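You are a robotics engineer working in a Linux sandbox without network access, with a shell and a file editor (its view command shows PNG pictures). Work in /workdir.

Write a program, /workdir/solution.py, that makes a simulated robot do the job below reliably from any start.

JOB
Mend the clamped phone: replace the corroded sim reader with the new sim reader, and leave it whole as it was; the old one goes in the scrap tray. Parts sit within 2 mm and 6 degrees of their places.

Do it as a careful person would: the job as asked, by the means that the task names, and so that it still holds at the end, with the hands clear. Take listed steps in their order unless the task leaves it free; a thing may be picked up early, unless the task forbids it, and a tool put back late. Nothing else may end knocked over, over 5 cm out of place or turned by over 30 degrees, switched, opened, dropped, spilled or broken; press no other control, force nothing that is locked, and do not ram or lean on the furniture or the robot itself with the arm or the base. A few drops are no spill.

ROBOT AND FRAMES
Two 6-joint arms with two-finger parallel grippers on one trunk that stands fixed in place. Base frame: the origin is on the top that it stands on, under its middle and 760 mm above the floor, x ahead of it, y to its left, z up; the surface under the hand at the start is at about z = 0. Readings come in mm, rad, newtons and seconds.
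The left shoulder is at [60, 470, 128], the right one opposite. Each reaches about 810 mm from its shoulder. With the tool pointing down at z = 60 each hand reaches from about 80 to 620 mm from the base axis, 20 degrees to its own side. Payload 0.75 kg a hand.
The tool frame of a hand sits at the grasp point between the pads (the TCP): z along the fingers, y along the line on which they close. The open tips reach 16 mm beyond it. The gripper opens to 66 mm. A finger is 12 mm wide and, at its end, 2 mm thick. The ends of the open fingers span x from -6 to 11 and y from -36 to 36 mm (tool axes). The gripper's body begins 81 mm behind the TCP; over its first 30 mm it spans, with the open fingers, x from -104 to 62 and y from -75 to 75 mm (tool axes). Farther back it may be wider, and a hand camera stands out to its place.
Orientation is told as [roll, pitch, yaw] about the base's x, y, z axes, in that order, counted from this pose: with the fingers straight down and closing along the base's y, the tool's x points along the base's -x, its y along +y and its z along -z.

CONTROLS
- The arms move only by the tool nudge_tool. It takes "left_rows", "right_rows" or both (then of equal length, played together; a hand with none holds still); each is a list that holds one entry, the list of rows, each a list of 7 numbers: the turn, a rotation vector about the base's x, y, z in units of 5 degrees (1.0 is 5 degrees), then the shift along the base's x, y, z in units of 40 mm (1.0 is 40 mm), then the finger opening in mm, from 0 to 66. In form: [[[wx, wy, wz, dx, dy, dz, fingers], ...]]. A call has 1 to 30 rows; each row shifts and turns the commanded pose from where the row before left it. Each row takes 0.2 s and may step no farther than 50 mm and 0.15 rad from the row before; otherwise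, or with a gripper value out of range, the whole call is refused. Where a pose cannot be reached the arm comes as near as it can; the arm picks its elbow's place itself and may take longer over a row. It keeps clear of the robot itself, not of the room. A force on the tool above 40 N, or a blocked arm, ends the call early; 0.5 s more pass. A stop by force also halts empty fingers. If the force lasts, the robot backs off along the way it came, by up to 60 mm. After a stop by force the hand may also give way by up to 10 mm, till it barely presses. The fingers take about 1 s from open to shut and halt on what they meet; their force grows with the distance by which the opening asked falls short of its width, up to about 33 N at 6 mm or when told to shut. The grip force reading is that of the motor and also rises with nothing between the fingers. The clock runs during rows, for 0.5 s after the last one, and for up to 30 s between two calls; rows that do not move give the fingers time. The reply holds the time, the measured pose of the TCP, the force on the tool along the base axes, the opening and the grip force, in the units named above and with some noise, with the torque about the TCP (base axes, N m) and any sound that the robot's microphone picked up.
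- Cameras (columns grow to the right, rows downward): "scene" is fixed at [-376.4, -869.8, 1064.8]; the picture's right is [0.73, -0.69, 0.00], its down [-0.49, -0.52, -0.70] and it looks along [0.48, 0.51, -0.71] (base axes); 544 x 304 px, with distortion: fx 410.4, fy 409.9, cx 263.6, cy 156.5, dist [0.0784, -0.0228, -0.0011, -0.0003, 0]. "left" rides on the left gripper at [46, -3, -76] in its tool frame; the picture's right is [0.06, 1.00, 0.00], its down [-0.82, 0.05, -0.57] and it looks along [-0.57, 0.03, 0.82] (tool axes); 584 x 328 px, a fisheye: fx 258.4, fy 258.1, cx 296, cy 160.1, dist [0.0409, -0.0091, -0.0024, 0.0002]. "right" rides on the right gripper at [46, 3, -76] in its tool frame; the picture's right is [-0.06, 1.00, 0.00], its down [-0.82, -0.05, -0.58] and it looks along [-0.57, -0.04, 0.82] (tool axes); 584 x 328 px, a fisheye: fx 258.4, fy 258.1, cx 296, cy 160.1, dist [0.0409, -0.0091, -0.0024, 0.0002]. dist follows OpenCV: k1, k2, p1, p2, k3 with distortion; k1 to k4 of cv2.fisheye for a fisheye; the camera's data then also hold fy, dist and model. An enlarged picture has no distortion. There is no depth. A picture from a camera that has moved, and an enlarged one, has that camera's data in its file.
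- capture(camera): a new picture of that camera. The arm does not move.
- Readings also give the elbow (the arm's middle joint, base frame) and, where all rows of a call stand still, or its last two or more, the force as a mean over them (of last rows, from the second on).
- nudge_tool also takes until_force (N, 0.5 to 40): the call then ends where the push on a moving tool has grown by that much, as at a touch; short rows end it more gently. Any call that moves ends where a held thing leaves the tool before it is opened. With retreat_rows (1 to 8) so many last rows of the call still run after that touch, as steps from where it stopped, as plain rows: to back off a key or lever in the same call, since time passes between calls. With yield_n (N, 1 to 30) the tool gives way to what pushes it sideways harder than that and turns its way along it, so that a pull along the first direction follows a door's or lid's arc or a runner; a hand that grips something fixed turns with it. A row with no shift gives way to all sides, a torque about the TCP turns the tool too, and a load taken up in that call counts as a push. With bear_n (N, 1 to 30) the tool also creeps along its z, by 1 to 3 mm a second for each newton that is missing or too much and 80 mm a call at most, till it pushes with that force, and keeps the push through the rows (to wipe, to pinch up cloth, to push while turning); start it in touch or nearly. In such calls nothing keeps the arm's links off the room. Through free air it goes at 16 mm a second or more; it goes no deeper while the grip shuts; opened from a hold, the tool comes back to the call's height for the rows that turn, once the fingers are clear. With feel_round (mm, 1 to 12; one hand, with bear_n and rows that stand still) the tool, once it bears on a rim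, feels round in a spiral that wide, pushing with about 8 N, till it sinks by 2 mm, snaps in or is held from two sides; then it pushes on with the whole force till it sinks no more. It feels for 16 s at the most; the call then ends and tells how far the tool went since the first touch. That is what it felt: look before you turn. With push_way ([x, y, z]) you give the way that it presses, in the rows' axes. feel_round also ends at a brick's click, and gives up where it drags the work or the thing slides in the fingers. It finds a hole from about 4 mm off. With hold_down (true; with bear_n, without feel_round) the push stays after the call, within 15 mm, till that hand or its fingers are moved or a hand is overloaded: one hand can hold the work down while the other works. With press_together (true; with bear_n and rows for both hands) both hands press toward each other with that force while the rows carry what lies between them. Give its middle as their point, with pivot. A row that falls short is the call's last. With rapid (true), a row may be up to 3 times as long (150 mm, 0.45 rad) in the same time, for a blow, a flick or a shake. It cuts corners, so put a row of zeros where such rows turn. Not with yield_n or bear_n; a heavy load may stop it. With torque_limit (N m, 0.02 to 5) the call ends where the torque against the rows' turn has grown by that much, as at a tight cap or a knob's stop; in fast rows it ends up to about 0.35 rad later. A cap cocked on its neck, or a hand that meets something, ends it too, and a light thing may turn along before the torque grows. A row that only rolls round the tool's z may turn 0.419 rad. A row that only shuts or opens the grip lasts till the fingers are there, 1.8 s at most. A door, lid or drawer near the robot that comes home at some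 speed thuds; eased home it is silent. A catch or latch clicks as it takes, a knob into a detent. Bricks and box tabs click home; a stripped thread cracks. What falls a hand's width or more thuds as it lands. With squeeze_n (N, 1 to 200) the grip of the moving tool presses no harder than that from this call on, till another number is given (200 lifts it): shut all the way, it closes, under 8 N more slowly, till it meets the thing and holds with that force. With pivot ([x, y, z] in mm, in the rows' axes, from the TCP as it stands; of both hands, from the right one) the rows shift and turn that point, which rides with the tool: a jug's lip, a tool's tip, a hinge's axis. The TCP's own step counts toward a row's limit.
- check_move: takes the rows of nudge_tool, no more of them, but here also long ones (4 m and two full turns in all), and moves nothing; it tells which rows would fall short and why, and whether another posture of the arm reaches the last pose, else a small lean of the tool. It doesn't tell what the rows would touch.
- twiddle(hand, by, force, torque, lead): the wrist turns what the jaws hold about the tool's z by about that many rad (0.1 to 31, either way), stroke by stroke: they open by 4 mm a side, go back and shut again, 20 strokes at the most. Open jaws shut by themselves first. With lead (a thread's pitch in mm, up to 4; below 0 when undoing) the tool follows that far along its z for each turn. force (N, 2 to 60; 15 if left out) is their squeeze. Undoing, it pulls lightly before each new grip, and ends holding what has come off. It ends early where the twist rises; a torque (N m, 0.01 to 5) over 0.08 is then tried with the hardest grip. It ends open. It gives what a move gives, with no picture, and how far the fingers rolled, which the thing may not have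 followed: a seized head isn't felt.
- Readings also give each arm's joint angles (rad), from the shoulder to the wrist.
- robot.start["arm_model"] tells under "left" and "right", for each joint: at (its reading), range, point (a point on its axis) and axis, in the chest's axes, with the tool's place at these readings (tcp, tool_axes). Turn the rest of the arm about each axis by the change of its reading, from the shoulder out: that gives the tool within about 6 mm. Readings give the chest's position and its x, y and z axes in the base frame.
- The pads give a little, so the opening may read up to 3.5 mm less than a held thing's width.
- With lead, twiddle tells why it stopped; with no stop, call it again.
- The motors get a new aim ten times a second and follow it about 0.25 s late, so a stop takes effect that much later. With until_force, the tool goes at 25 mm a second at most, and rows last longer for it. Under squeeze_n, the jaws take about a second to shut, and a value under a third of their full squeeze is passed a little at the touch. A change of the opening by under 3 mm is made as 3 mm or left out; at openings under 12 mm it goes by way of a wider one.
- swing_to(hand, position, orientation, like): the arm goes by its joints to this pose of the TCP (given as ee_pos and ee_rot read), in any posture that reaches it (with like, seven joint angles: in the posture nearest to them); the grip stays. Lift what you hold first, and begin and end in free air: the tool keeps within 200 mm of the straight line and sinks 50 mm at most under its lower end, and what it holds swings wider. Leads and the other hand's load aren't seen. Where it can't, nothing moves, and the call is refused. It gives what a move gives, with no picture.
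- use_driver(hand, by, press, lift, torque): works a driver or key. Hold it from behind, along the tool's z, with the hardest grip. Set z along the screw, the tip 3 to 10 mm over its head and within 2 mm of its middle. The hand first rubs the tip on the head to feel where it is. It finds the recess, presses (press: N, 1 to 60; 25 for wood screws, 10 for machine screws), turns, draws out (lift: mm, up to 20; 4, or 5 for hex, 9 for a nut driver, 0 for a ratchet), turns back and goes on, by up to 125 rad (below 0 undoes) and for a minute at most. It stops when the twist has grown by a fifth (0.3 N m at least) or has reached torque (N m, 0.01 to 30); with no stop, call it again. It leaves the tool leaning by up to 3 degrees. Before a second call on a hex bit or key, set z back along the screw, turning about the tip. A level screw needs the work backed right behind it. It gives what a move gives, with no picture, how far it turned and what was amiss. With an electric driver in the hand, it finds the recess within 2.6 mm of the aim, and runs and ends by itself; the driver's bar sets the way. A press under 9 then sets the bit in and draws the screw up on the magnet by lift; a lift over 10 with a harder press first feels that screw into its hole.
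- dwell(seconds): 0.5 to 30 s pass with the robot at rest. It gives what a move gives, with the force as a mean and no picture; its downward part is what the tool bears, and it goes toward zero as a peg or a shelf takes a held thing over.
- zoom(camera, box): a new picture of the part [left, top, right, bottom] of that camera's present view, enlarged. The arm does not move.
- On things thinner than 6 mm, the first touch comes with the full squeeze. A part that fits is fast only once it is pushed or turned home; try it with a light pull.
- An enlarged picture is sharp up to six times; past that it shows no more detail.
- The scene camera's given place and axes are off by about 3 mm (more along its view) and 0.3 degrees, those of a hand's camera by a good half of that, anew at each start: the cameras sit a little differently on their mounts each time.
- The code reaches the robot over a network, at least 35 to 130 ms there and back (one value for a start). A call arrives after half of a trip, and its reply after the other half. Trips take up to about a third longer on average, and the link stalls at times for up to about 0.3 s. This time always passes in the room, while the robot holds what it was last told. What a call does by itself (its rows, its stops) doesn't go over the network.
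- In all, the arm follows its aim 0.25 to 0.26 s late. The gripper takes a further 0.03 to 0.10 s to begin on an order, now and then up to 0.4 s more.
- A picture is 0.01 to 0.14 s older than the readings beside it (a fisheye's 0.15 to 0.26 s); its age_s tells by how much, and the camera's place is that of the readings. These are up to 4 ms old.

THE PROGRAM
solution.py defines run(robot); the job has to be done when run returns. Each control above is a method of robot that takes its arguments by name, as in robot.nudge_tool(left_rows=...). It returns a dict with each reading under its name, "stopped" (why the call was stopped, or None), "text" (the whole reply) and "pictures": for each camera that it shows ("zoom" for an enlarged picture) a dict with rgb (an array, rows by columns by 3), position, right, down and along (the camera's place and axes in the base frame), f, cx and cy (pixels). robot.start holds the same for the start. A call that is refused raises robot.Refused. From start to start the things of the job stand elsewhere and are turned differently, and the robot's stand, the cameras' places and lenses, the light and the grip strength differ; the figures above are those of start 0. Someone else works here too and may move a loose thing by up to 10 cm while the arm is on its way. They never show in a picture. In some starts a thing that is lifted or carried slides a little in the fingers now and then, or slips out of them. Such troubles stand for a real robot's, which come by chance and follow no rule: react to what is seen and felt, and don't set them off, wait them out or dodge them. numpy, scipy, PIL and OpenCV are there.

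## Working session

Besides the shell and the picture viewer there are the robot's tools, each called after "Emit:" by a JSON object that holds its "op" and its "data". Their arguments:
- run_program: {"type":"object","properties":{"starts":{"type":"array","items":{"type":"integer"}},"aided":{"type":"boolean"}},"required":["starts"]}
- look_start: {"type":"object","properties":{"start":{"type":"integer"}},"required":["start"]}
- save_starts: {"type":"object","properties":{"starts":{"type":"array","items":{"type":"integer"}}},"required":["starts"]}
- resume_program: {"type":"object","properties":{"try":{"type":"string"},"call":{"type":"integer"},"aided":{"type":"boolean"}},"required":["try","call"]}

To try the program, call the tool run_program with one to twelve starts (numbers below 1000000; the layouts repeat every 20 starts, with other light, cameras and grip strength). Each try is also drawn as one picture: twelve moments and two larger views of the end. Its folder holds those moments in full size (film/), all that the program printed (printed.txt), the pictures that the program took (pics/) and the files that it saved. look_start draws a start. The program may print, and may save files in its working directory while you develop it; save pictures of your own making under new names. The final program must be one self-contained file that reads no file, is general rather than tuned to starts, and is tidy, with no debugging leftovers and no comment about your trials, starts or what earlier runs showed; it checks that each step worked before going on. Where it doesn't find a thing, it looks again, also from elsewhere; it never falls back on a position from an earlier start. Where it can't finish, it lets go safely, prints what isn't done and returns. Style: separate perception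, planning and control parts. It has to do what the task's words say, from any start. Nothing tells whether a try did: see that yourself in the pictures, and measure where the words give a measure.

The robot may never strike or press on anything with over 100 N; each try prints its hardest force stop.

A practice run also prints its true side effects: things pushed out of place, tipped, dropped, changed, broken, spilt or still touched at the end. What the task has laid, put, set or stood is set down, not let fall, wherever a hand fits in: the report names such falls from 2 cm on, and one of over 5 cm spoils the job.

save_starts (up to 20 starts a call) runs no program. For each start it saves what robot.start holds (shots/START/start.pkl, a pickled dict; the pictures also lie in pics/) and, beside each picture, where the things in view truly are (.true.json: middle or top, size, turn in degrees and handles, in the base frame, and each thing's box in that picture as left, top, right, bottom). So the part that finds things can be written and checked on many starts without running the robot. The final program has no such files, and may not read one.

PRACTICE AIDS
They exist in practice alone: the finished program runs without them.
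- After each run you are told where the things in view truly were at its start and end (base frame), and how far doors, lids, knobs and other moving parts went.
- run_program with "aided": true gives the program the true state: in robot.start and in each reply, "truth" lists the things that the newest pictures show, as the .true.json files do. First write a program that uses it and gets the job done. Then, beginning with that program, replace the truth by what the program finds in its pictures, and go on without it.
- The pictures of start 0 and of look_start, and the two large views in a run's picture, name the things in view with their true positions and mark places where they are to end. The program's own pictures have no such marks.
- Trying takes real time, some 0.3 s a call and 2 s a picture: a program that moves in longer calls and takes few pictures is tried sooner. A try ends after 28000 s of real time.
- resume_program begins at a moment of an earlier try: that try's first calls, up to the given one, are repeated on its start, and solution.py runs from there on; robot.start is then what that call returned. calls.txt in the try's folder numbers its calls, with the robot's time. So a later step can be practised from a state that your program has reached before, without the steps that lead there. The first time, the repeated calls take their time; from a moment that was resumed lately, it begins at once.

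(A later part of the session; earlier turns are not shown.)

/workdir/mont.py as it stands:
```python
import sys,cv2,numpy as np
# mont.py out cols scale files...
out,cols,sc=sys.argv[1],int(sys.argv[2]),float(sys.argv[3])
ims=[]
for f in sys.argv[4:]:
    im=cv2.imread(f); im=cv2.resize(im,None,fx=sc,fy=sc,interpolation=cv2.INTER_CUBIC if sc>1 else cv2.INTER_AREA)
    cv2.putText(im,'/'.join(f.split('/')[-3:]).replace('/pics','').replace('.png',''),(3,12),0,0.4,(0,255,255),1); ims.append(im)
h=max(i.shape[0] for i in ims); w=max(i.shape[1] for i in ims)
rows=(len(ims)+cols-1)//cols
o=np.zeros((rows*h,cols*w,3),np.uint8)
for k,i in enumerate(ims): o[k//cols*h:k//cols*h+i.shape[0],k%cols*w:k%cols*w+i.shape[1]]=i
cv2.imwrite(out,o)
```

```bash
cd /workdir && cat src/55_eyes.py src/60_things.py
```

```text
# ======================================================================================================
# Perception: the hand cameras, and the arms' calibration
# ======================================================================================================

OFFSET_SPREAD = np.radians([1.0, 1.0, 1.0, 2.5, 2.5, 2.5])


class Eye:
    """The camera on one hand. `mount` is the true pose of the finger tips in its frame."""

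    def __init__(self, arm):
        self.arm = arm
        self.lens = View(arm.robot.start["pictures"][arm.side])
        self.read_mount = inv(self.lens.camera) @ arm.read_tip
        self.mount = self.read_mount

    def camera_of(self, view, offsets=None):
        """The true pose from which a picture was taken."""
        offsets = self.arm.offsets if offsets is None else offsets
        return self.arm.correction(view.joints, offsets) @ view.camera @ self.read_mount @ inv(self.mount)

    def _take(self, control, key, fingers, **options):
        """Pictures lag behind the readings, so the arm comes to rest first."""
        self.arm.settle()
        view = View(control(camera=self.arm.side, **options)["pictures"][key])
        view.joints = self.arm.joints
        for body in finger_bodies(self.arm.width) if fingers else ():
            view.cover(apply(self.mount, body))
        return view

    def wide(self):
        return self._take(self.arm.robot.capture, self.arm.side, True)

    def close_up(self, points, fingers=True):
        """An enlarged picture of the given points of the room."""
        pixels = self.lens.project(apply(self.mount @ inv(self.arm.tip), points))
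        low = np.clip(pixels.min(0) - 4, 0, self.lens.size - 60)
        high = np.clip(pixels.max(0) + 4, low + 60, self.lens.size)
        return self._take(self.arm.robot.zoom, "zoom", fingers, box=[float(v) for v in (*low, *high)])

    def find_fingers(self):
        edges = finger_edges(self.arm.width)
        view = self.close_up(apply(self.arm.tip, box_corners(14, self.arm.width / 2 + 10, -12, 3)), fingers=False)
        match = match_edges(view, self.read_mount, lambda eye, fine: edges, [2, 2, 2, 0.002, 0.002, 0.002],
                            (36, 28, 20, 12, 8, 4, 3))
        if match.share > 0.75:
            self.mount = match.pose
        return match.share


class Survey:
    """A Kalman filter for the phone's place and both arms' joint offsets, fed with every picture of the phone."""

    def __init__(self, arms):
        self.arms = arms
        self.state = np.zeros(15)
        self.covariance = np.diag(np.r_[1e3, 1e3, 3.0, OFFSET_SPREAD, OFFSET_SPREAD] ** 2)
        self.place_drift = np.array([0.1, 0.1, 0.0005])

    def expect_jolts(self):
        self.place_drift = np.array([2.0, 2.0, 0.015])

    def add(self, eye, view, match):
        own = 3 + 6 * self.arms.index(eye.arm) + np.arange(6)
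        noise = np.linalg.inv(match.information + np.eye(6) * 1e-6) + np.diag([0.3] * 3 + [0.002] * 3) ** 2

        def miss_and_slope(state):
            misses = [to_step(inv(eye.camera_of(view, probed[own]) @ match.pose) @ flat_pose(*probed[:2], 0, probed[2]))
                      for probed in [state, *(state + np.eye(15) * 1e-5)]]
            return misses[0], (np.array(misses[1:]) - misses[0]).T / 1e-5

        self.covariance[:3, :3] += np.diag(self.place_drift ** 2)
        self.covariance[own, own] += 4e-4 ** 2
        miss, slope = miss_and_slope(self.state)
        surprising = miss @ np.linalg.solve(slope @ self.covariance @ slope.T + noise, miss) > 30
        if surprising or self.covariance[2, 2] > 1:
            seen = eye.camera_of(view) @ match.pose
            self.state[:3] = seen[0, 3], seen[1, 3], yaw_of(seen)
            self.covariance[:3, :3] += np.diag([100, 100, 0.5]) ** 2
        state = self.state
        for _ in range(3):
            miss, slope = miss_and_slope(state)
            gain = self.covariance @ slope.T @ np.linalg.inv(slope @ self.covariance @ slope.T + noise)
            state = self.state - gain @ (miss + slope @ (self.state - state))
        self.state = state
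        self.covariance = self.covariance - gain @ slope @ self.covariance
        self.covariance = (self.covariance + self.covariance.T) / 2
        for arm, offsets in zip(self.arms, state[3:].reshape(2, 6)):
            arm.offsets = offsets.copy()


# ======================================================================================================
# Perception: where the things are
# ======================================================================================================

# How far a pose may lie from its guess, along and about the thing's own axes.
UNCALIBRATED = (8, 8, 12, 0.06, 0.06, 0.1)
ROUGH = (4, 4, 6, 0.02, 0.02, 0.08)
KNOWN = (2.5, 2.5, 2, 0.008, 0.008, 0.03)
ASKEW = (2, 2, 3, 0.1, 0.1, 0.06)
GRIPPED = (2, 0.7, 1.5, 0.025, 0.08, 0.02)
SLID = (5, 0.7, 4, 0.025, 0.25, 0.02)


class Thing:
    """Something on the bench, known by a model of its edges, and sought by its colour or by its top's pattern."""

    def __init__(self, name, size, edges, colour=None, pattern=None):
        self.name, self.size, self.edges, self.colour, self.pattern = name, np.array(size), edges, colour, pattern
        self.pose, self.lost = None, True

    def corners(self, margin=0.0):
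        return box_corners(*self.size[:2] / 2 + margin, 0, self.size[2])

    def guesses(self, view, camera, around):
        """Poses that the thing may have, near a given one, by a picture."""
        top = self.size[2]
        if self.colour:
            plane = shift(*around[:3, 3] + UP * 0.8 * top)
            places = find_patches(view, inv(camera) @ plane, 250, self.colour, *self.size[:2])
            return [plane @ place @ flat_pose(0, 0, -0.8 * top, turn) for place in places[:2]
                    for turn in np.arange(4) * np.pi / 2]
        planes = [shift(*around[:2, 3], z) for z in (7, 20, 33)]
        found = [(*find_pattern(view, inv(camera) @ plane, 75, self.pattern), plane) for plane in planes]
        return [plane @ place @ shift(z=-top) for score, place, plane in sorted(found, key=lambda f: -f[0])
                if score > 0.45]

    def match(self, view, guess, spread, least=35):
        """Fits the model to a picture, starting from a guess in the camera's frame. None if it doesn't fit."""
        widest = np.clip(1.5 * spread[0] * view.focal[0] / np.linalg.norm(guess[:3, 3]), 8, 40)
        reaches = [*np.round(np.geomspace(widest, 5, 5)), 4, 3]
        best = None
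        for x, y, first in ((0, 0, 0), (0, 0, 3), (1, 0, 1), (-1, 0, 1), (0, 1, 1), (0, -1, 1)):
            match = match_edges(view, guess @ shift(x * spread[0], y * spread[1]), self.edges, spread, reaches[first:])
            if best is None or match.worth > best.worth:
                best = match
            if best.share > 0.9:
                break
        return best if best.share > 0.62 and best.agreeing >= least else None


class Part(Thing):
    """A part of the phone. `seat` is its pose in the phone's frame and `grip_at` the place of the finger tips on it.
    On its way into the seat, it first meets the phone at the height `lead_in`, and is guided from `guided` on."""

    def __init__(self, name, size, edges, seat, grip_at, lead_in, guided, clicks, either_way=False, **looks):
        super().__init__(name, size, edges, **looks)
        self.seat, self.grip_at, self.lead_in, self.guided = shift(*seat), shift(*grip_at), lead_in, guided
        self.clicks, self.either_way = clicks, either_way
        self.disturbed = False

    def learn_looks(self, view, at):
        """Keeps the pattern of its top, seen at a pose in the camera's frame, to know it by later."""
        half, top = np.floor(self.size[:2] / 2 - 0.9), at @ shift(z=self.size[2])
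        fine = flat_view(view, top, *half, 6.0)[0]
        self.pattern = cv2.GaussianBlur(fine, (0, 0), 1.2)[::3, ::3].copy()
        if self.edges is None:
            edges = edges_of_pattern(fine, 6.0, self.size[2])
            self.edges = lambda eye, fine: edges


class Phone(Thing):
    """The phone in its clamp. `stack` holds the parts that are in it, from the bottom up."""

    def __init__(self, stack, spare):
        super().__init__("phone", (156, 74, 38), self._edges)
        self.stack, self.parts = stack, [*stack, spare]

    def _box(self, part):
        seated = part in self.stack and not part.disturbed
        corners = apply(part.seat, part.corners(0.2)) if seated else apply(inv(self.pose) @ part.pose, part.corners(1))
        return corners.min(0) - 0.5 * UP, corners.max(0) + 0.5 * UP

    def _edges(self, eye, fine):
        loose = [self._box(part) for part in self.parts if part not in self.stack and part.pose is not None]
        edges = phone_edges(eye, fine).unhidden(eye, [self._box(part) for part in self.stack])
        top = self.stack[-1] if self.stack else None
        if top and top.edges and not top.disturbed:
            edges += top.edges(eye - top.seat[:3, 3], fine).shifted(top.seat[:3, 3])
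        return edges.unhidden(eye, loose)

    def guesses(self, view, camera, around):
        if self.stack and self.stack[-1].size[0] > 50:
            top = self.stack[-1]
            return [guess @ inv(top.seat) for guess in top.guesses(view, camera, around @ top.seat)]
        plane = shift(*around[:2, 3], 25)
        return [plane @ place @ flat_pose(0, 0, -25, turn) @ shift(-BAY)
                for place in find_patches(view, inv(camera) @ plane, 250, is_green, 42, 40)[:1]
                for turn in np.arange(4) * np.pi / 2]


class Hand:
    """An arm, its camera, and the part that it holds; `hold` is that part's pose in the frame of the tip."""

    def __init__(self, robot, side):
        self.arm = Arm(robot, side)
        self.eye = Eye(self.arm)
        self.own_end = 1 if side == "right" else -1
        self.held, self.hold, self.hold_known = None, None, False

    @property
    def held_pose(self):
        return self.arm.tip @ self.hold

    @property
    def has_lost_part(self):
        return bool(self.held) and self.arm.width < self.held.size[1] - 4


class Sight:
    """Looks at things with a hand's camera, from where the hand is."""

    def __init__(self, phone, hands):
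        self.phone = phone
        self.survey = Survey([hand.arm for hand in hands])

    def picture(self, hand, points):
        """A close-up of these points. What the hand holds is measured in it, and then masked."""
        part = hand.held
        if part:
            points = [*points, *apply(hand.held_pose, part.corners())]
        view = hand.eye.close_up(points)
        if part:
            guess = hand.eye.mount @ hand.hold
            match = part.match(view, guess, GRIPPED) or part.match(view, guess, SLID)
            hand.hold_known = bool(match)
            hand.hold = inv(hand.eye.mount) @ match.pose if match else hand.hold
            view.cover(apply(hand.eye.mount @ hand.hold, part.corners(0.3)))
        return view

    def measure(self, hand, view, thing, guesses, spread):
        """Sets a thing's pose by the guess that a picture bears out best, if it bears out any."""
        matches = [thing.match(view, inv(hand.eye.camera_of(view)) @ guess, spread) for guess in guesses]
        match = max(filter(None, matches), key=lambda match: match.worth, default=None)
        if match:
            if thing is self.phone:
                self.survey.add(hand.eye, view, match)
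            thing.pose, thing.lost = hand.eye.camera_of(view) @ match.pose, False
        return bool(match)

    def check(self, hand, thing, spread=KNOWN):
        """A picture that shows a thing at about its last pose, which is set anew; None if it isn't there."""
        view = self.picture(hand, apply(thing.pose, thing.corners(2 * spread[0] + 3)))
        return view if self.measure(hand, view, thing, [thing.pose], spread) else None

    def confirms(self, hand, thing):
        """Whether the little that shows of a thing is still about where it was."""
        view = self.picture(hand, apply(thing.pose, thing.corners(8)))
        guess = inv(hand.eye.camera_of(view)) @ thing.pose
        match = thing.match(view, guess, KNOWN, least=18)
        return bool(match) and np.hypot(*to_step(inv(guess) @ match.pose)[:2]) < 4.5

    def spot(self, hand, thing, around, spread=ROUGH):
        """Seeks a thing anywhere in view round a pose."""
        view = hand.eye.wide() if thing.colour or thing is self.phone else \
            self.picture(hand, apply(shift(*around[:2, 3]), box_corners(70, 70, 0, 30)))
        guesses = thing.guesses(view, hand.eye.camera_of(view), around)
        while guesses:
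            near = [np.linalg.norm((guess - guesses[0])[:2, 3]) < 15 for guess in guesses]
            view = self.picture(hand, apply(guesses[0], thing.corners(10)))
            if self.measure(hand, view, thing, [guess for guess, is_near in zip(guesses, near) if is_near], spread):
                return True
            guesses = [guess for guess, is_near in zip(guesses, near) if not is_near]
        return False
```

```bash
cd /workdir && cat src/70_planning.py src/40_finding.py src/30_models.py; cat tr.sh ed.py
```

```text
# ======================================================================================================
# Planning
# ======================================================================================================

CLEAR_HEIGHT = 46.0
HOLDER_AT, HOLDER_LEAN, HOLDER_OPENING = -38.0, -0.78, 59.0


def upright(thing_pose):
    return flat_pose(*thing_pose[:3, 3], yaw_of(thing_pose))


def raised(a, by):
    return shift(z=by) @ a


def hand_pose(place, turn=0.0, lean=0.0):
    """The tip at a place, closing along its y. With no turn the camera is on its -x side; a negative lean tips
    the hand toward the camera's side."""
    return place @ pose(rot(UP * turn) @ POINTING_DOWN @ rot([0, lean, 0]))


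def home_turn(hand):
    """The turn, in the phone's frame, that puts a hand's camera on the side of its own shoulder."""
    return np.pi if hand.own_end > 0 else 0.0


def viewpoint(hand, target, distance, swing=0.0):
    """A pose within reach from which the hand's camera sees a point, just clear of the finger tips."""
    in_tip_frame = inv(hand.eye.mount)[:3, 3] + distance * np.array([-np.sin(0.34), 0, np.cos(0.34)])
    turn = hand.own_end * (np.pi / 2 - swing)
    for lean in np.arange(-0.1, -0.8, -0.1):
        goal = hand_pose(shift(*target), turn, lean) @ shift(*-in_tip_frame)
        if hand.arm.reaches(goal):
            break
    return goal


def resting_pose(hand, phone):
    return hand_pose(flat_pose(290, phone.pose[1, 3] - hand.own_end * 240, 180, 0), hand.own_end * np.pi / 2)


def holder_pose(phone, height):
    """The left hand leans away from the right one and stands astride the phone, on the clamp's plate."""
    return hand_pose(upright(phone.pose) @ shift(HOLDER_AT, 0, PLATE_TOP + 3.5 + height), 0, HOLDER_LEAN)


def spots_aside(phone, part):
    """Places on the bench between the phone and the robot; long parts go toward the right, short ones left."""
    wanted = np.interp(part.size[0], (20, 54, 112), (-80, 10, 125))
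    places = [(x, y) for x in range(-130, 171, 5) for y in (-100, -115, -130, -145, -160)]
    places.sort(key=lambda place: np.hypot(place[0] - wanted, place[1] + 100))
    frame = flat_pose(*phone.pose[:2, 3], 0, yaw_of(phone.pose))
    return [frame @ shift(x, y) for x, y in places]


def clearance(part, at, other):
    """About the gap between a part at a pose and another thing."""
    between = other.pose[:2, 3] - at[:2, 3]
    return max(abs(between @ axis) - sum(np.abs(axis @ where[:2, :2]) @ thing.size[:2] / 2
                                         for thing, where in ((part, at), (other, other.pose)))
               for axis in (*at[:2, :2].T, *other.pose[:2, :2].T))


def search_views(hand, around):
    """Viewpoints within reach that together cover the bench round a pose, each with the place that it looks at."""
    for x, y, swing in ((0, 0, 0), (0, 0, 0.8), (-80, 0, 0.4), (0, 90, 0.4), (0, -90, 0.4), (80, 0, 0.4),
                        (-80, 90, 0.4), (-80, -90, 0.4), (70, 90, 0.4), (70, -90, 0.4)):
        place = shift(x, y) @ around
        goal = viewpoint(hand, (*place[:2, 3], 20), 210, swing)
        if hand.arm.reaches(goal):
            yield goal, place


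def choose_grip(part, hands, destinations):
    """A hand and its turn for taking a part, such that it can go on to the first destination that allows it."""
    for destination in destinations:
        for hand in hands:
            for turn in (home_turn(hand), home_turn(hand) + np.pi):
                if all(hand.arm.reaches(raised(hand_pose(upright(at) @ part.grip_at, turn), 25))
                       for at in (part.pose, destination)):
                    return hand, turn
    raise GiveUp(f"the {part.name} is out of reach")


def can_bring(hand, destination):
    """Whether a hand holds its part squarely enough, and reaches far enough, to put it at a pose."""
    goal, grip = destination @ inv(hand.hold), inv(hand.hold)[:3, 3] - hand.held.grip_at[:3, 3]
    return (hand.hold_known and tilt_of(goal) > np.pi - 0.15 and abs(grip[0]) < 0.2 * hand.held.size[0]
            and hand.arm.reaches(raised(goal, 25), spare=0.02))


def lies_in_seat(part, phone):
    """Whether a part is in its seat, if not yet all the way down."""
    error = to_step(inv(phone.pose @ part.seat) @ part.pose)
    return (np.hypot(*error[:2]) < 1.7 and abs(error[5]) < 0.07
            and np.abs(error[3:5] * part.size[1::-1] / 2).max() < 2.6)


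def displaced(a, phone, by):
    """A pose shifted along the phone's axes."""
    return shift(*phone.pose[:3, :3] @ by) @ a


def place_in_tray(tray, phone):
    return upright(tray.pose) @ flat_pose(0, 0, 4, wrapped(yaw_of(phone.pose) - yaw_of(tray.pose)))


def lies_in_tray(part, tray):
    place = (inv(tray.pose) @ part.pose)[:3, 3]
    return bool(np.all(np.abs(place[:2]) < tray.size[:2] / 2 - 8) and place[2] < 10)


# ======================================================================================================
# Perception: finding things whose place isn't known
# ======================================================================================================

PATTERN_SCALE = 2.0


def flat_view(view, plane, half_x, half_y, scale):
    """A picture redrawn onto a plane, given in the camera's frame, and which of it was in view."""
    x, y = np.meshgrid(*(np.arange(-half * scale, half * scale + 0.5) / scale for half in (half_x, half_y)))
    points = apply(plane, np.dstack([x, y, np.zeros_like(x)]))
    pixels = view.project(points)
    return view.colours(pixels), view.shows(pixels) & (points[..., 2] > 0)


def is_red(r, g, b):
    return (g < 0.63 * r) & (b < 0.63 * r) & (g < b + 0.13 * r) & (r > 60)


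def is_yellow(r, g, b):
    return (b < 0.62 * g) & (g > 0.68 * r) & (g < 1.1 * r) & (r > 70)


def is_green(r, g, b):
    return (g > 1.15 * r) & (g > 1.15 * b)


def find_patches(view, plane, reach, has_colour, length, width):
    """Oblong patches of a colour and a size on a plane, best first, as poses in the plane's frame."""
    picture, shown = flat_view(view, plane, reach, reach, 1.0)
    mask = (has_colour(*picture.transpose(2, 0, 1)) & shown).astype(np.uint8)
    mask = cv2.morphologyEx(mask, cv2.MORPH_OPEN, np.ones((3, 3), np.uint8))
    patches = []
    for outline in cv2.findContours(mask, cv2.RETR_EXTERNAL, cv2.CHAIN_APPROX_SIMPLE)[0]:
        (x, y), sides, angle = cv2.minAreaRect(outline)
        misfit = np.abs(np.log((np.sort(sides) + 1) / (width, length))).max()
        if misfit < 0.35 and cv2.contourArea(outline) > 0.7 * sides[0] * sides[1]:
            yaw = np.radians(angle + (90 if sides[1] > sides[0] else 0))
            patches.append((misfit, flat_pose(x - reach, y - reach, 0, yaw)))
    return [place for _, place in sorted(patches, key=lambda patch: patch[0])]


def find_pattern(view, plane, reach, pattern):
    """The pose on a plane at which a pattern fits the picture best, and how well it does."""
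    picture, shown = flat_view(view, plane, reach, reach, PATTERN_SCALE)
    picture = cv2.GaussianBlur(picture, (0, 0), 0.8) * shown[..., None]
    picture += np.random.default_rng(0).normal(0, 3, picture.shape).astype(np.float32)
    pattern, middle = cv2.GaussianBlur(pattern, (0, 0), 0.8), reach * PATTERN_SCALE
    best = (-1.0, None)
    for degrees in np.arange(0, 360, 5 if pattern.shape[1] > 50 else 9):
        turned = cv2.warpAffine(picture, cv2.getRotationMatrix2D((middle, middle), float(degrees), 1),
                                picture.shape[1::-1], borderMode=cv2.BORDER_REFLECT)
        _, score, _, corner = cv2.minMaxLoc(cv2.matchTemplate(turned, pattern, cv2.TM_CCOEFF_NORMED))
        place = (np.array(corner) + (np.array(pattern.shape[1::-1]) - 1) / 2 - middle) / PATTERN_SCALE
        place = flat_pose(0, 0, 0, np.radians(degrees)) @ shift(*place)
        if score > best[0] and np.abs(place[:2, 3]).max() < reach:
            best = (score, place)
    return best


def new_reader_pattern():
    """The new reader's top: gold contacts on bright metal."""
    x, y = np.meshgrid(*(np.arange(-half * PATTERN_SCALE, half * PATTERN_SCALE + 0.5) / PATTERN_SCALE
                         for half in (9, 7)))
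    gold = sum((np.abs(x - at_x) < 0.98) & (np.abs(y - at_y) < 1.68) for at_x, at_y in CONTACTS)
    return np.where(gold[..., None], (150, 115, 55), (200, 195, 190)).astype(np.float32)


def edges_of_pattern(picture, scale, z, count=90):
    """Makes a model of the sharpest edges in a picture of a thing's top."""
    slopes = np.stack([cv2.Sobel(cv2.GaussianBlur(picture, (0, 0), 1), -1, *way) for way in ((1, 0), (0, 1))], -2)
    strength = np.linalg.norm(slopes, axis=(-2, -1))
    strength[:3] = strength[-3:] = strength[:, :3] = strength[:, -3:] = 0
    peaks = np.argwhere((strength == cv2.dilate(strength, np.ones((3, 3)))) & (strength > 0))
    rows, columns = peaks[np.argsort(-strength[tuple(peaks.T)])[:count]].T
    across, _, tint = np.linalg.svd(slopes[rows, columns])
    outward = np.c_[across[:, :, 0], np.zeros(len(rows))]
    places = (np.c_[columns, rows] - (np.array(picture.shape[1::-1]) - 1) / 2) / scale
    return Edges(np.c_[places, np.full(len(rows), z)], np.cross(UP, outward), outward, -tint[:, 0])


# ======================================================================================================
# Perception: models of the things
# ======================================================================================================
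# A thing's frame lies in the middle of its underside, x along its length. The phone's frame lies on the
# bench under its middle, x toward the speaker and the clamp's screw.

RED_FALLS = (1, -1, 0)
GREEN_FALLS = (-0.6, 1.2, -0.6)
ORANGE_FALLS = (1, 0, -1)
YELLOW_FALLS = (0.5, 0.5, -1)
GOLD_FALLS = (1, 0, -0.5)
GOLD_ON_WHITE = (0, 0, -1)
GREY_ON_BLUE = (1.5, 0, -0.5)
BLACK_ON_GREEN = (0, -1.3, 0)
LIGHT_FALLS = (0.4, 0.4, 0.2)
DARK_FALLS = (-0.33, -0.33, -0.33)

BAY = 7.08
PLATE_TOP = 13.4


def finger_edges(opening):
    """The fingers' outline, in the frame of the point between their tips."""
    sides = []
    for s in (-1, 1):
        pad = s * (opening / 2 - 0.05)
        sides.append(line((4, pad, 0), (-4, pad, 0), (0, -s, 0), DARK_FALLS, 12)
                     + line((-5.36, pad + 0.1 * s, -1), (-12.1, pad + 2 * s, -20), (-1, -s, 0), DARK_FALLS, 12)
                     + line((5.19, pad + 2.08 * s, -1), (8.75, pad + 11.1 * s, -20), (1, 0.3 * s, 1), DARK_FALLS, 12))
    return sides[0] + sides[1]


def finger_bodies(opening):
    """The corners of a wedge round each finger, in the same frame."""
    corners = np.array([(x + flare * up, opening / 2 + y + lean * up, -up) for up in (0, 60)
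                        for x, flare in ((5, 0.22), (-5, -0.37)) for y, lean in ((0, 0.09), (1.7, 0.52))])
    return [corners, corners * (1, -1, 1)]


def phone_edges(eye, fine):
    """The clamp and the bare phone."""
    body, screw = ((-56, -24, 13), (56, 24, 24)), ((65, -5, 13), (79, 5, 24))
    blocks = [((-52, -22, 24), (-20, 22, 36)), ((34, -22, 24), (52, 22, 36)),
              ((-20, -21, 24), (-14, 21, 30)), ((28, -21, 24), (34, 21, 30))]
    plate = rectangle(78.15, 36.72, PLATE_TOP, GREY_ON_BLUE, (40, 24))
    edges = plate.unhidden(eye, [body, screw, ((-66, -17.5, 13), (66, 17.5, 25))])
    edges += rectangle(11.45, 9.45, 26.8, BLACK_ON_GREEN, (12, 12), x=BAY).silhouette(eye, 25.05)
    for s in (-1, 1):
        jaw = rectangle(4.6, 16.67, 24.3, ORANGE_FALLS, (3, 12), x=s * 60.65)
        edges += jaw[~jaw.facing(eye) & (jaw.outward[:, 0] * s > -0.5)].unhidden(eye, [body, screw])
        edges += line((-10, s * 20.05, 25.05), (24, s * 20.05, 25.05), (0, s, 0), GREEN_FALLS, 14)
        for x in (-5, 0, 5) if fine else ():
            edges += rectangle(1.05, 0.85, 25.2, GOLD_FALLS, (2, 2), x=BAY + x, y=4 * s)
    return edges.unhidden(eye, blocks) + arc(-42.05, 0, 36.15, 3.68, DARK_FALLS, 14)


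def cover_edges(eye, fine):
    edges = rectangle(56.0, 23.78, 13.9, RED_FALLS, (36, 16), radius=5.8).silhouette(eye, 0.0)
    edges += arc(-42.36, 0, 14.15, 5.05, (0, 0.7, 0.7), 16)
    for i in range(4) if fine else ():
        edges += rectangle(0.57, 6.06, 13.9, (-1, 0, 0), (1, 4), x=41.96 + (i - 1.5) * 2.43)
    return edges


def battery_edges(eye, fine):
    outline = rectangle(27.08, 18.08, 5.8, LIGHT_FALLS, (20, 16))
    edges = outline[~outline.facing(eye)]
    for y in (6.05, 10.1, 14.15):
        edges += rectangle(1.52, 1.24, 5.8, GOLD_ON_WHITE, (2, 3), x=-24.73, y=y)
    return edges


CONTACTS = [(x, y) for x in (-4.8, 0, 4.8) for y in (-2.88, 2.88)]


def new_reader_edges(eye, fine):
    edges = rectangle(9.88, 7.85, 4.55, LIGHT_FALLS, (3, 3) if fine else (12, 12))
    for x, y in CONTACTS:
        edges += rectangle(0.98, 1.68, 4.6, GOLD_ON_WHITE, (2, 3), x=x, y=y)
    return edges


def tray_edges(eye, fine):
    return rectangle(40, 30, 16, YELLOW_FALLS, (28, 22), radius=8.3).silhouette(eye, 14)


def box_corners(half_x, half_y, foot, top):
    return np.array([(x, y, z) for x in (-half_x, half_x) for y in (-half_y, half_y) for z in (foot, top)], float)
#!/bin/bash
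# tr.sh run pattern n [width]
grep -v "stops so far: .'\]$" runs/$1/trace.txt | sed -n "/$2/,\$p" | grep -v "raised\|^ *-> \(right\|left\)\|#[0-9]* \(fetch\|lift\|release\)" | sed 's/^ *//; s/ cmd-read \[[^]]*\]//; s/  */ /g; s/\(survey [^]]*\] [-0-9.]*\) .*</\1 </' | cut -c1-${4:-150} | head -$3
def sub(path, old, new, count=1):
    path='/workdir/'+path; s=open(path).read()
    assert s.count(old)>=1, (path, old)
    open(path,'w').write(s.replace(old,new,count))
def between(path, start, end, new):
    """replaces from the line holding start up to (not including) end"""
    path='/workdir/'+path; s=open(path).read(); i=s.index(start); j=s.index(end,i+len(start)) if end else len(s)
    open(path,'w').write(s[:i]+new+s[j:])
M='src/30_models.py'; F='src/40_finding.py'; A='src/50_arm.py'; Y='src/55_eyes.py'; T='src/60_things.py'; P='src/70_planning.py'; J='src/80_job.py'; K='src/20_tracking.py'
```

```bash
cd /workdir && ./tr.sh 030_start1 "scrap" 70 170; ls runs/030_start1 | head -100 | tr '\n' ' '
```

```text
#31 find scrap tray
m015 scrap tray 106 0.95 [0.79 -0.41 -0.70 | 0.1 0.5 0.2]
m016 scrap tray NO MATCH
m017 scrap tray 106 0.95 [-0.79 0.41 -0.70 | -0.1 -0.5 0.2]
m018 scrap tray NO MATCH
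#35 lay_aside cover
#35 take_out cover
send left [293.55 245.03 191.37] F [ 0.5 0.2 -1.8] w 59.0 L -1.8 
m019 phone 226 0.88 [-0.10 2.69 0.24 | 0.9 0.6 0.7]
survey [343.36 1.66] -90.72 <343.5 1.8 0.4 yaw -90.7 tilt 0.4>
go left ok 1 steps <343.9 39.8 20.3 yaw 89.3 tilt 44.7> [0.09 0.73 0.24 | 0.3 -0.2 0.1] [-5.8 5.4 2.4]
send left [349.21 30.79 19.34] F [-3.8 3.4 18.2] w 59.2 L 18.2 18 18
send right [ 287.53 -236.94 182.66] F [-1.4 -1.9 -3.3] w 60.0 L 20.6 18 
m020 phone 210 0.96 [-1.32 1.50 -0.12 | -0.3 -0.0 -0.4]
survey [344.71 2.84] -91.05 <344.7 2.9 0.1 yaw -91.1 tilt 0.3>
#48 grip right cover <344.6 -3.2 29.2 yaw 88.9 tilt 0.0>
go right ok 3 steps <344.6 -3.2 29.2 yaw 88.9 tilt 0.0> [-0.38 -0.01 0.16 | -0.0 -0.0 0.1] [-5.1 -6.7 0.2]
send right [343.44 -3.23 29.22] F [ -7. -12.1 0.2] w 46.9 L 20.7 18 
!! [54 t=108] None ['heard: pop']
send right [343.63 -2.87 34.49] F [ 0.1 -0.3 -5.5] w 46.9 L 20.3 18 
send right [343.94 -2.52 38.27] F [-1. -0.2 -4.8] w 46.9 L 20.4 18 
send right [345.8 -2.87 42.25] F [ 5.6 9.1 -3.2] w 46.9 L 19.9 18 
send right [345.27 -3.82 43.94] F [ 0.9 3.2 -5.4] w 46.9 L 20.7 18 
send right [345.51 -3.4 50.02] F [ 7. 9.7 -2.8] w 46.9 L 21.2 18 
m021 cover 118 1.0 [0.20 1.96 0.58 | -0.0 0.1 -0.3]
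tip in part [ 5.78 -1.94 4.62] [ 0.08 -0.34 0.31]
#61 set_down right <227.5 -119.9 0.0 yaw -91.1 tilt 0.0>
m022 cover 117 1.0 [-0.01 0.09 0.04 | 0.5 0.0 0.0]
tip in part [ 5.79 -1.99 4.59] [-0.42 -0.35 0.29]
sink 6.88 went [0.31 -0.21 -5.21 | -0.9 0.4 0.1] to [ 226.94 -126.61 5.22] F [-3. -5.2 3.8]
send right [ 226.67 -126.78 3.63] F [-2.9 -5. 0.9] w 56.9 L 19.8 18 
m023 cover 135 1.0 [-0.35 -0.37 -1.29 | 0.3 1.2 0.0]
#71 lay_aside battery
#71 take_out battery
send right [ 226.63 -124.1 32.5 ] F [ 0.8 -1.4 -5.1] w 47.9 L 19.9 18 
m024 phone 183 0.94 [0.02 0.85 0.15 | -0.0 0.1 -0.0]
survey [345.31 2.58] -91.1 <345.3 2.7 0.1 yaw -91.1 tilt 0.2>
#76 grip right battery <345.2 -4.6 32.2 yaw 88.9 tilt 0.0>
go right ok 1 steps <345.2 -4.6 32.2 yaw 88.9 tilt 0.0> [-0.86 0.53 -0.05 | -0.1 0.1 0.2] [ -6.6 -10.9 -0.7]
send right [344.04 -3.72 31.97] F [ -7.2 -12.2 0.8] w 34.8 L 20.0 18 
send right [344.26 -4.03 35.05] F [ 1.1 1.9 -6.2] w 34.8 L 19.4 18 
send right [344.92 -3.95 38.63] F [ 2.2 3.1 -6. ] w 34.8 L 19.4 18 
send right [345.64 -3.53 43.72] F [ 4.9 7.7 -4.2] w 34.8 L 20.5 18 
m025 battery 73 0.97 [0.78 1.93 0.59 | 0.1 0.0 -0.2]
tip in part [-0.79 -1.93 1.57] [-0.08 -0.26 0.24]
#86 set_down right <245.1 -5.4 0.0 yaw -91.1 tilt 0.0>
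m026 battery 73 0.99 [-0.02 0.04 0.09 | 0.1 0.0 0.0]
tip in part [-0.76 -1.97 1.48] [-0.13 -0.27 0.22]
sink 7.68 went [0.08 -0.34 -5.57 | -0.7 0.4 0.2] to [243.15 -4.33 2.58] F [-4.7 -9.3 2.5]
send right [243.34 -4.98 -0.47] F [-3.8 -9.2 -0.4] w 44.8 L 18.7 18 
m027 battery 86 1.0 [-0.15 -0.35 -0.43 | 0.4 0.8 0.0]
#97 scrap old SIM reader
#97 take_out old SIM reader
send right [245.12 -2.72 28.24] F [ 0.2 1.8 -3.1] w 27.8 L 19.8 18 
m028 phone 118 0.92 [-0.34 -0.23 0.20 | -0.1 -0.1 0.0]
survey [345.1 2.89] -91.09 <345.1 2.9 0.2 yaw -91.1 tilt 0.2>
#102 grip right old SIM reader <345.0 -4.2 27.7 yaw 88.9 tilt 0.0>
go right ok 3 steps <345.0 -4.2 27.7 yaw 88.9 tilt 0.0> [-0.30 0.16 0.09 | 0.3 -0.0 -0.1] [ -6.5 -11.1 -0.1]
send right [343.8 -3.55 27.21] F [-4.9 -7.3 -0.2] w 14.8 L 19.9 18 
!! [109 t=216] stopped in row 3 (right hand): the held thing left the tool; the commanded pose is now the measured one ['stopped in row 3 (right hand): the held thing lef
Setback: the right arm was stopped: stopped in row 3 (right hand): the held thing left the tool; the commanded pose is now the measured one.
#109 recover
send right [345.98 -4.28 58.27] F [-1.7 -1.9 -6.9] w 66.0 L 19.3 18 
send left [349.42 33.99 19.11] F [ 3.3 -4. 7.7] w 59.0 L 7.7 1
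#114 scrap old SIM reader
#114 take_out old SIM reader
send left [344.7 40.25 59.22] F [ 2.7 -2.9 -3.5] w 59.0 L -3.5 
m029 phone 131 0.9 [-0.04 -1.02 -0.12 | 0.4 0.4 0.3]
survey [344.54 2.11] -90.74 <344.5 2.4 0.1 yaw -90.7 tilt 0.5>
go left ok 1 steps <345.0 40.4 20.0 yaw 89.3 tilt 44.7> [0.18 0.08 -0.41 | 0.2 -0.0 0.1] [-6.7 6.5 1.7]
calls.txt film film.png log.pkl m001.jpg m002.jpg m002.pkl m003.jpg m004.jpg m004.pkl m005.jpg m006.jpg m007.jpg m008.jpg m009.jpg m009.pkl m010.jpg m011.jpg m011.pkl m012.jpg m013.jpg m014.jpg m015.jpg m016.jpg m016.pkl m017.jpg m018.jpg m018.pkl m019.jpg m020.jpg m021.jpg m022.jpg m023.jpg m024.jpg m025.jpg m026.jpg m027.jpg m028.jpg m029.jpg m030.jpg m031.jpg m032.jpg m033.jpg m034.jpg m035.jpg m036.jpg m037.jpg m038.jpg m039.jpg m040.jpg m041.jpg m042.jpg m043.jpg m044.jpg m045.jpg m046.jpg m047.jpg m047.pkl m048.jpg m048.pkl m049.jpg m049.pkl m050.jpg m050.pkl m051.jpg m052.jpg m053.jpg pics printed.txt solution.py trace.txt 
```

```bash
cd /workdir && cat src/10_geometry.py src/20_tracking.py
```

```text
# ======================================================================================================
# Geometry
# ======================================================================================================

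UP = np.array([0.0, 0.0, 1.0])
POINTING_DOWN = np.diag([-1.0, 1.0, -1.0])


def rot(vector):
    """The rotation matrix of a rotation vector."""
    return cv2.Rodrigues(np.asarray(vector, float))[0]


def rotvec(matrix):
    return Rotation.from_matrix(matrix).as_rotvec()


def pose(rotation=None, position=(0, 0, 0)):
    result = np.eye(4)
    if rotation is not None:
        result[:3, :3] = rotation
    result[:3, 3] = position
    return result


def flat_pose(x, y, z, yaw):
    return pose(rot(UP * yaw), (x, y, z))


def shift(x=0.0, y=0.0, z=0.0):
    return pose(None, (x, y, z))


def inv(a):
    return pose(a[:3, :3].T, -a[:3, :3].T @ a[:3, 3])


def apply(a, points):
    return np.asarray(points, float) @ a[:3, :3].T + a[:3, 3]


def from_step(step):
    """The pose made of a shift and a rotation vector."""
    return pose(rot(step[3:]), step[:3])


def to_step(a):
    return np.r_[a[:3, 3], rotvec(a[:3, :3])]


def gap(goal, now):
    """The shift and the turn, along the outer axes, that lead from one pose to another."""
    return np.r_[goal[:3, 3] - now[:3, 3], rotvec(goal[:3, :3] @ now[:3, :3].T)]


def moved(a, step):
    return pose(rot(step[3:]) @ a[:3, :3], a[:3, 3] + step[:3])


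def yaw_of(a):
    return np.arctan2(a[1, 0], a[0, 0])


def tilt_of(a):
    return np.arccos(np.clip(a[2, 2], -1, 1))


def wrapped(angle, period=2 * np.pi):
    return (angle + period / 2) % period - period / 2


def unit(vectors):
    return vectors / (np.linalg.norm(vectors, axis=-1, keepdims=True) + 1e-12)


# ======================================================================================================
# Perception: pictures and edge matching
# ======================================================================================================

class View:
    """A picture with its lens, a fisheye or a pinhole. `camera` is its pose as the robot reads it."""

    def __init__(self, picture):
        self.rgb = np.asarray(picture["rgb"], np.float32)
        self.focal = np.array([picture["f"], picture.get("fy", picture["f"])])
        self.centre = np.array([picture["cx"], picture["cy"]])
        self.fisheye = np.array(picture["dist"]) if picture.get("model") == "fisheye" else None
        axes = np.array([picture["right"], picture["down"], picture["along"]]).T
        self.camera = pose(Rotation.from_matrix(axes).as_matrix(), picture["position"])
        self.size = np.array(self.rgb.shape[1::-1])
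        self.blind = np.zeros(self.rgb.shape[:2], np.uint8)

    def _stretch(self, angle):
        return 1 + sum(k * angle ** (2 * i + 2) for i, k in enumerate(self.fisheye))

    def project(self, points):
        points = np.asarray(points, float)
        if self.fisheye is None:
            return points[..., :2] / np.maximum(points[..., 2:], 1e-3) * self.focal + self.centre
        radius = np.maximum(np.hypot(points[..., 0], points[..., 1]), 1e-9)
        angle = np.arctan2(radius, points[..., 2])
        return points[..., :2] * (angle * self._stretch(angle) / radius)[..., None] * self.focal + self.centre

    def rays(self, pixels):
        flat = (np.asarray(pixels, float) - self.centre) / self.focal
        if self.fisheye is None:
            return unit(np.concatenate([flat, np.ones_like(flat[..., :1])], -1))
        radius = np.maximum(np.linalg.norm(flat, axis=-1, keepdims=True), 1e-9)
        angle = radius
        for _ in range(8):
            angle = radius / self._stretch(angle)
        return np.concatenate([flat * np.sin(angle) / radius, np.cos(angle)], -1)

    def colours(self, pixels):
        pixels = np.asarray(pixels, np.float32)
        grid = pixels if pixels.ndim == 3 else pixels[None]
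        found = cv2.remap(self.rgb, grid, None, cv2.INTER_LINEAR, borderMode=cv2.BORDER_REPLICATE)
        return found if pixels.ndim == 3 else found[0]

    def shows(self, pixels):
        """Which pixels lie in the picture and are not covered."""
        inside = np.all((pixels > 3) & (pixels < self.size - 4), axis=-1)
        at = np.clip(np.round(pixels), 0, self.size - 1).astype(int)
        return inside & (self.blind[at[..., 1], at[..., 0]] == 0)

    def cover(self, corners, margin=3):
        """Marks what a convex body, given by its corners in the camera's frame, hides."""
        share = np.linspace(0, 1, 7)[:, None, None, None]
        between = (corners[None, :, None] * share + corners[None, None] * (1 - share)).reshape(-1, 3)
        hull = cv2.convexHull(np.clip(self.project(between[between[:, 2] > 5]), -5000, 5000).astype(np.int32))
        cv2.fillConvexPoly(self.blind, hull, 1)
        cv2.polylines(self.blind, [hull], True, 1, 2 * margin)


class Edges:
    """Samples along a model's edges: place, direction along, direction outward, and the mix of red, green
    and blue that falls off outward."""

    def __init__(self, points, along, outward, tint):
        self.points = np.asarray(points, float).reshape(-1, 3)
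        self.along, self.outward, self.tint = (np.broadcast_to(np.asarray(a, float), self.points.shape)
                                               for a in (along, outward, tint))

    def _arrays(self):
        return self.points, self.along, self.outward, self.tint

    def __len__(self):
        return len(self.points)

    def __getitem__(self, chosen):
        return Edges(*(a[chosen] for a in self._arrays()))

    def __add__(self, other):
        return Edges(*(np.vstack(pair) for pair in zip(self._arrays(), other._arrays())))

    def shifted(self, by):
        return Edges(self.points + by, self.along, self.outward, self.tint)

    def facing(self, eye):
        return ((eye - self.points) * self.outward).sum(1) > 0

    def silhouette(self, eye, foot):
        """Of an upright body's top outline: where a side is in view, its foot bounds the body instead."""
        points = self.points.copy()
        points[self.facing(eye), 2] = foot
        return Edges(points, self.along, self.outward, self.tint)

    def unhidden(self, eye, boxes):
        """The samples whose line of sight passes none of the boxes, each a pair of opposite corners."""
        sight = eye - self.points
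        sight = np.where(np.abs(sight) < 1e-9, 1e-9, sight)
        seen = np.ones(len(self), bool)
        for corners in boxes:
            crossings = (np.array(corners, float)[:, None] - self.points) / sight
            enters, leaves = np.maximum(crossings.min(0).max(1), 0), crossings.max(0).min(1)
            seen &= (leaves - enters) * np.linalg.norm(sight, axis=1) < 0.3
        return self[seen]


def line(start, end, outward, tint, count):
    start, end = np.array(start, float), np.array(end, float)
    share = (np.arange(count)[:, None] + 0.5) / count
    return Edges(start + share * (end - start), unit(end - start), outward, tint)


def arc(x, y, z, radius, tint, count, begin=0.0, sweep=2 * np.pi):
    angles = begin + (np.arange(count) + 0.5) / count * sweep
    outward = np.c_[np.cos(angles), np.sin(angles), np.zeros(count)]
    return Edges(outward * radius + (x, y, z), np.cross(UP, outward), outward, tint)


def rectangle(half_x, half_y, z, tint, counts, x=0.0, y=0.0, radius=0.0):
    """A level outline; `counts` are the samples on a side along x and on a side along y."""
    run_x, run_y = half_x - radius, half_y - radius
    sides = [line((x - run_x, y + s * half_y, z), (x + run_x, y + s * half_y, z), (0, s, 0), tint, counts[0])
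             + line((x + s * half_x, y - run_y, z), (x + s * half_x, y + run_y, z), (s, 0, 0), tint, counts[1])
             for s in (-1, 1)]
    if radius > 2:
        sides += [arc(x + sx * run_x, y + sy * run_y, z, radius, tint, 3, i * np.pi / 2, np.pi / 2)
                  for i, (sx, sy) in enumerate([(1, 1), (-1, 1), (-1, -1), (1, -1)])]
    return sum(sides[1:], sides[0])


@dataclass
class Match:
    """A model's pose in the camera's frame, how sure it is, and how much of the model the picture bears out."""
    pose: np.ndarray
    information: np.ndarray
    agreeing: int
    share: float

    @property
    def worth(self):
        return self.agreeing * self.share


def find_edges(view, at, edges, reach):
    """Seeks each edge across its expected line. Gives the places found, the lines' normals, and which hold."""
    pixels = view.project(apply(at, edges.points))
    tangent = unit(view.project(apply(at, edges.points + 0.1 * edges.along)) - pixels)
    normal = np.c_[tangent[:, 1], -tangent[:, 0]]
    outward = view.project(apply(at, edges.points + 0.1 * edges.outward)) - pixels
    normal *= np.sign((normal * outward).sum(1))[:, None]
    offsets = np.arange(-reach - 3, reach + 3.01, 0.5)
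    track = pixels[:, None] + offsets[None, :, None] * normal[:, None]
    profile = sum(view.colours(track + aside * tangent[:, None]) for aside in (-1.5, 0, 1.5)) / 3
    fall = -2 * gaussian_filter1d((profile * edges.tint[:, None]).sum(-1), 2, axis=1, order=1)
    peaks = np.zeros(fall.shape, bool)
    peaks[:, 1:-1] = (fall[:, 1:-1] >= fall[:, :-2]) & (fall[:, 1:-1] > fall[:, 2:])
    peaks &= view.shows(track) & (np.abs(offsets) <= reach)
    worth = np.where(peaks, fall, 0) * (1 - 0.6 * (offsets / (reach + 3)) ** 2)
    best, rows = np.clip(worth.argmax(1), 1, len(offsets) - 2), np.arange(len(edges))
    before, peak, after = (fall[rows, best + i] for i in (-1, 0, 1))
    offset = offsets[best] + 0.25 * np.clip((before - after) / np.minimum(before - 2 * peak + after, -1e-6), -2, 2)
    in_view = view.shows(pixels)
    return pixels + offset[:, None] * normal, normal, in_view & (worth.max(1) > 2.0), in_view


def match_edges(view, guess, model, spread, reaches):
    """Fits a model's pose to a picture from coarse to fine.

    `model(eye, fine)` gives the edges seen from a place in the model's frame; `spread` tells how far the
    pose may lie from the guess along and about the model's axes; `reaches` are the search widths in pixels.
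    """
    at, prior = guess, np.diag(1 / np.square(spread))
    probes = np.diag([1e-2] * 3 + [1e-4] * 3)
    for reach in reaches:
        edges = model(inv(at)[:3, 3], reach <= 4)
        found, normal, holds, in_view = find_edges(view, at, edges, reach)
        for scale in np.array([2, 2, 1, 1, 1]) * max(reach / 3, 1.0):
            pixels = view.project(apply(at, edges.points))
            miss = ((found - pixels) * normal).sum(1)
            slope = np.array([((view.project(apply(at @ from_step(p), edges.points)) - pixels) * normal).sum(1)
                              / p.sum() for p in probes]).T
            weight = holds / (1 + (miss / scale) ** 2) ** 2 / (0.4 * reach) ** 2
            information = slope.T @ (slope * weight[:, None])
            pull = slope.T @ (weight * miss) + prior @ to_step(inv(at) @ guess)
            at = at @ from_step(np.linalg.solve(information + prior, pull))
    agreeing = holds & (np.abs(miss) < 1.5)
    return Match(at, information, int(agreeing.sum()), agreeing.sum() / max(in_view.sum(), 1))
```

```bash
cd /workdir && python3 mont.py o.png 3 0.75 runs/030_start1/m028.jpg runs/030_start1/m046.jpg runs/030_start1/m047.jpg runs/030_start1/m049.jpg runs/030_start1/m051.jpg runs/030_start1/m053.jpg; for r in runs/029_start* runs/030_start* runs/028_start*; do echo $r; grep -A4 "grip right old" $r/trace.txt | grep -v "^--" | sed 's/^ *//; s/ cmd-read \[[^]]*\]//; s/  */ /g' | cut -c1-130 | grep "^send\|^!!\|grip" | head -4;  done
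```

```text
runs/029_start0
#101 grip right old SIM reader <294.1 5.4 27.7 yaw 91.3 tilt 0.0>
send right [293.69 5.09 25.73] F [ -6.3 -13.1 -0.9] w 18.7 L 20.6 18 
send right [294.72 5.36 25.66] F [-2.6 -3.9 1.1] w 27.7 L 20.9 18 
runs/029_start1
#134 grip right old SIM reader <345.4 -4.9 27.6 yaw 89.2 tilt 0.0>
!! [135 t=278] None ['stops so far: 1']
!! [136 t=282] None ['stops so far: 1']
!! [137 t=284] None ['stops so far: 1']
runs/029_start3
#93 grip right old SIM reader <290.5 -46.7 27.6 yaw 89.6 tilt 0.0>
send right [291. -47.07 27.4 ] F [-5. -9.9 0.4] w 14.9 L 20.0 18 
!! [98 t=194] None ['heard: pop']
send right [291.29 -46.14 32.11] F [ 0.5 0.1 -5.8] w 14.9 L 20.1 18 
runs/029_start9
#99 grip right old SIM reader <339.7 -45.4 27.4 yaw 90.3 tilt 0.0>
send right [341.54 -45.74 27.33] F [-5.7 -8.3 0.8] w 14.8 L 21.1 18 
!! [104 t=214] None ['heard: pop']
send right [341.48 -44.79 33.16] F [ 0.9 2.4 -5.4] w 14.8 L 22.1 18 
runs/030_start1
#102 grip right old SIM reader <345.0 -4.2 27.7 yaw 88.9 tilt 0.0>
send right [343.8 -3.55 27.21] F [-4.9 -7.3 -0.2] w 14.8 L 19.9 18 
!! [109 t=216] stopped in row 3 (right hand): the held thing left the tool; the commanded pose is now the measured one ['stopped i
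#126 grip right old SIM reader <345.3 -4.9 27.5 yaw 88.9 tilt 0.0>
runs/030_start10
#102 grip right old SIM reader <296.9 6.9 27.7 yaw 89.5 tilt 0.0>
send right [296.64 6.68 27.54] F [-4.9 -7.8 1.2] w 14.8 L 21.9 18 
!! [108 t=216] None ['heard: pop']
send right [297.23 7.67 32.25] F [-0.6 0.5 -5. ] w 14.8 L 20.7 18 
runs/030_start2
#101 grip right old SIM reader <344.9 4.7 27.7 yaw 90.0 tilt 0.0>
send right [344.11 5.16 27.54] F [-7.1 -9.6 1.5] w 15.0 L 19.8 18 
!! [110 t=229] None ['heard: pop']
send right [344.66 4.61 30.83] F [-0.5 0.6 -5. ] w 15.0 L 20.5 18 
runs/030_start9
#105 grip right old SIM reader <341.2 -45.3 27.5 yaw 90.2 tilt 0.0>
send right [342.75 -45.8 28.25] F [-6.6 -9.4 0.6] w 14.8 L 19.4 18 
!! [111 t=221] None ['heard: pop']
send right [342.47 -44.69 34.47] F [ 1.3 2.3 -4.8] w 14.8 L 20.7 18 
runs/028_start0
#92 grip right old SIM reader <295.3 8.3 28.1 yaw 91.7 tilt 0.2>
send right [294.69 8.99 28.51] F [ -7.3 -12.4 0.7] w 14.8 L 21.0 18 
!! [98 t=202] stopped in row 3 (right hand): the held thing left the tool; the commanded pose is now the measured one ['heard: pop
#103 grip right old SIM reader <295.3 8.5 27.9 yaw 91.7 tilt 0.2>
runs/028_start1
#91 grip right old SIM reader <343.5 -5.4 27.9 yaw 89.5 tilt 0.2>
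send right [344.18 -6.11 27.73] F [-6.2 -8.7 3.2] w 14.8 L 20.0 18 
!! [95 t=191] None ['heard: pop']
send right [345.16 -4.87 33.7 ] F [10.6 14.9 -0.1] w 14.8 L 19.8 18 
runs/028_start5
#95 grip right old SIM reader <352.3 -97.2 28.0 yaw 91.0 tilt 0.4>
send right [353.23 -98.22 28.23] F [-4.4 -5.7 1. ] w 14.9 L 19.2 18 
!! [99 t=197] None ['heard: pop']
send right [353.01 -97.7 32.35] F [ 0.7 0.1 -5.9] w 14.9 L 20.1 18 
```

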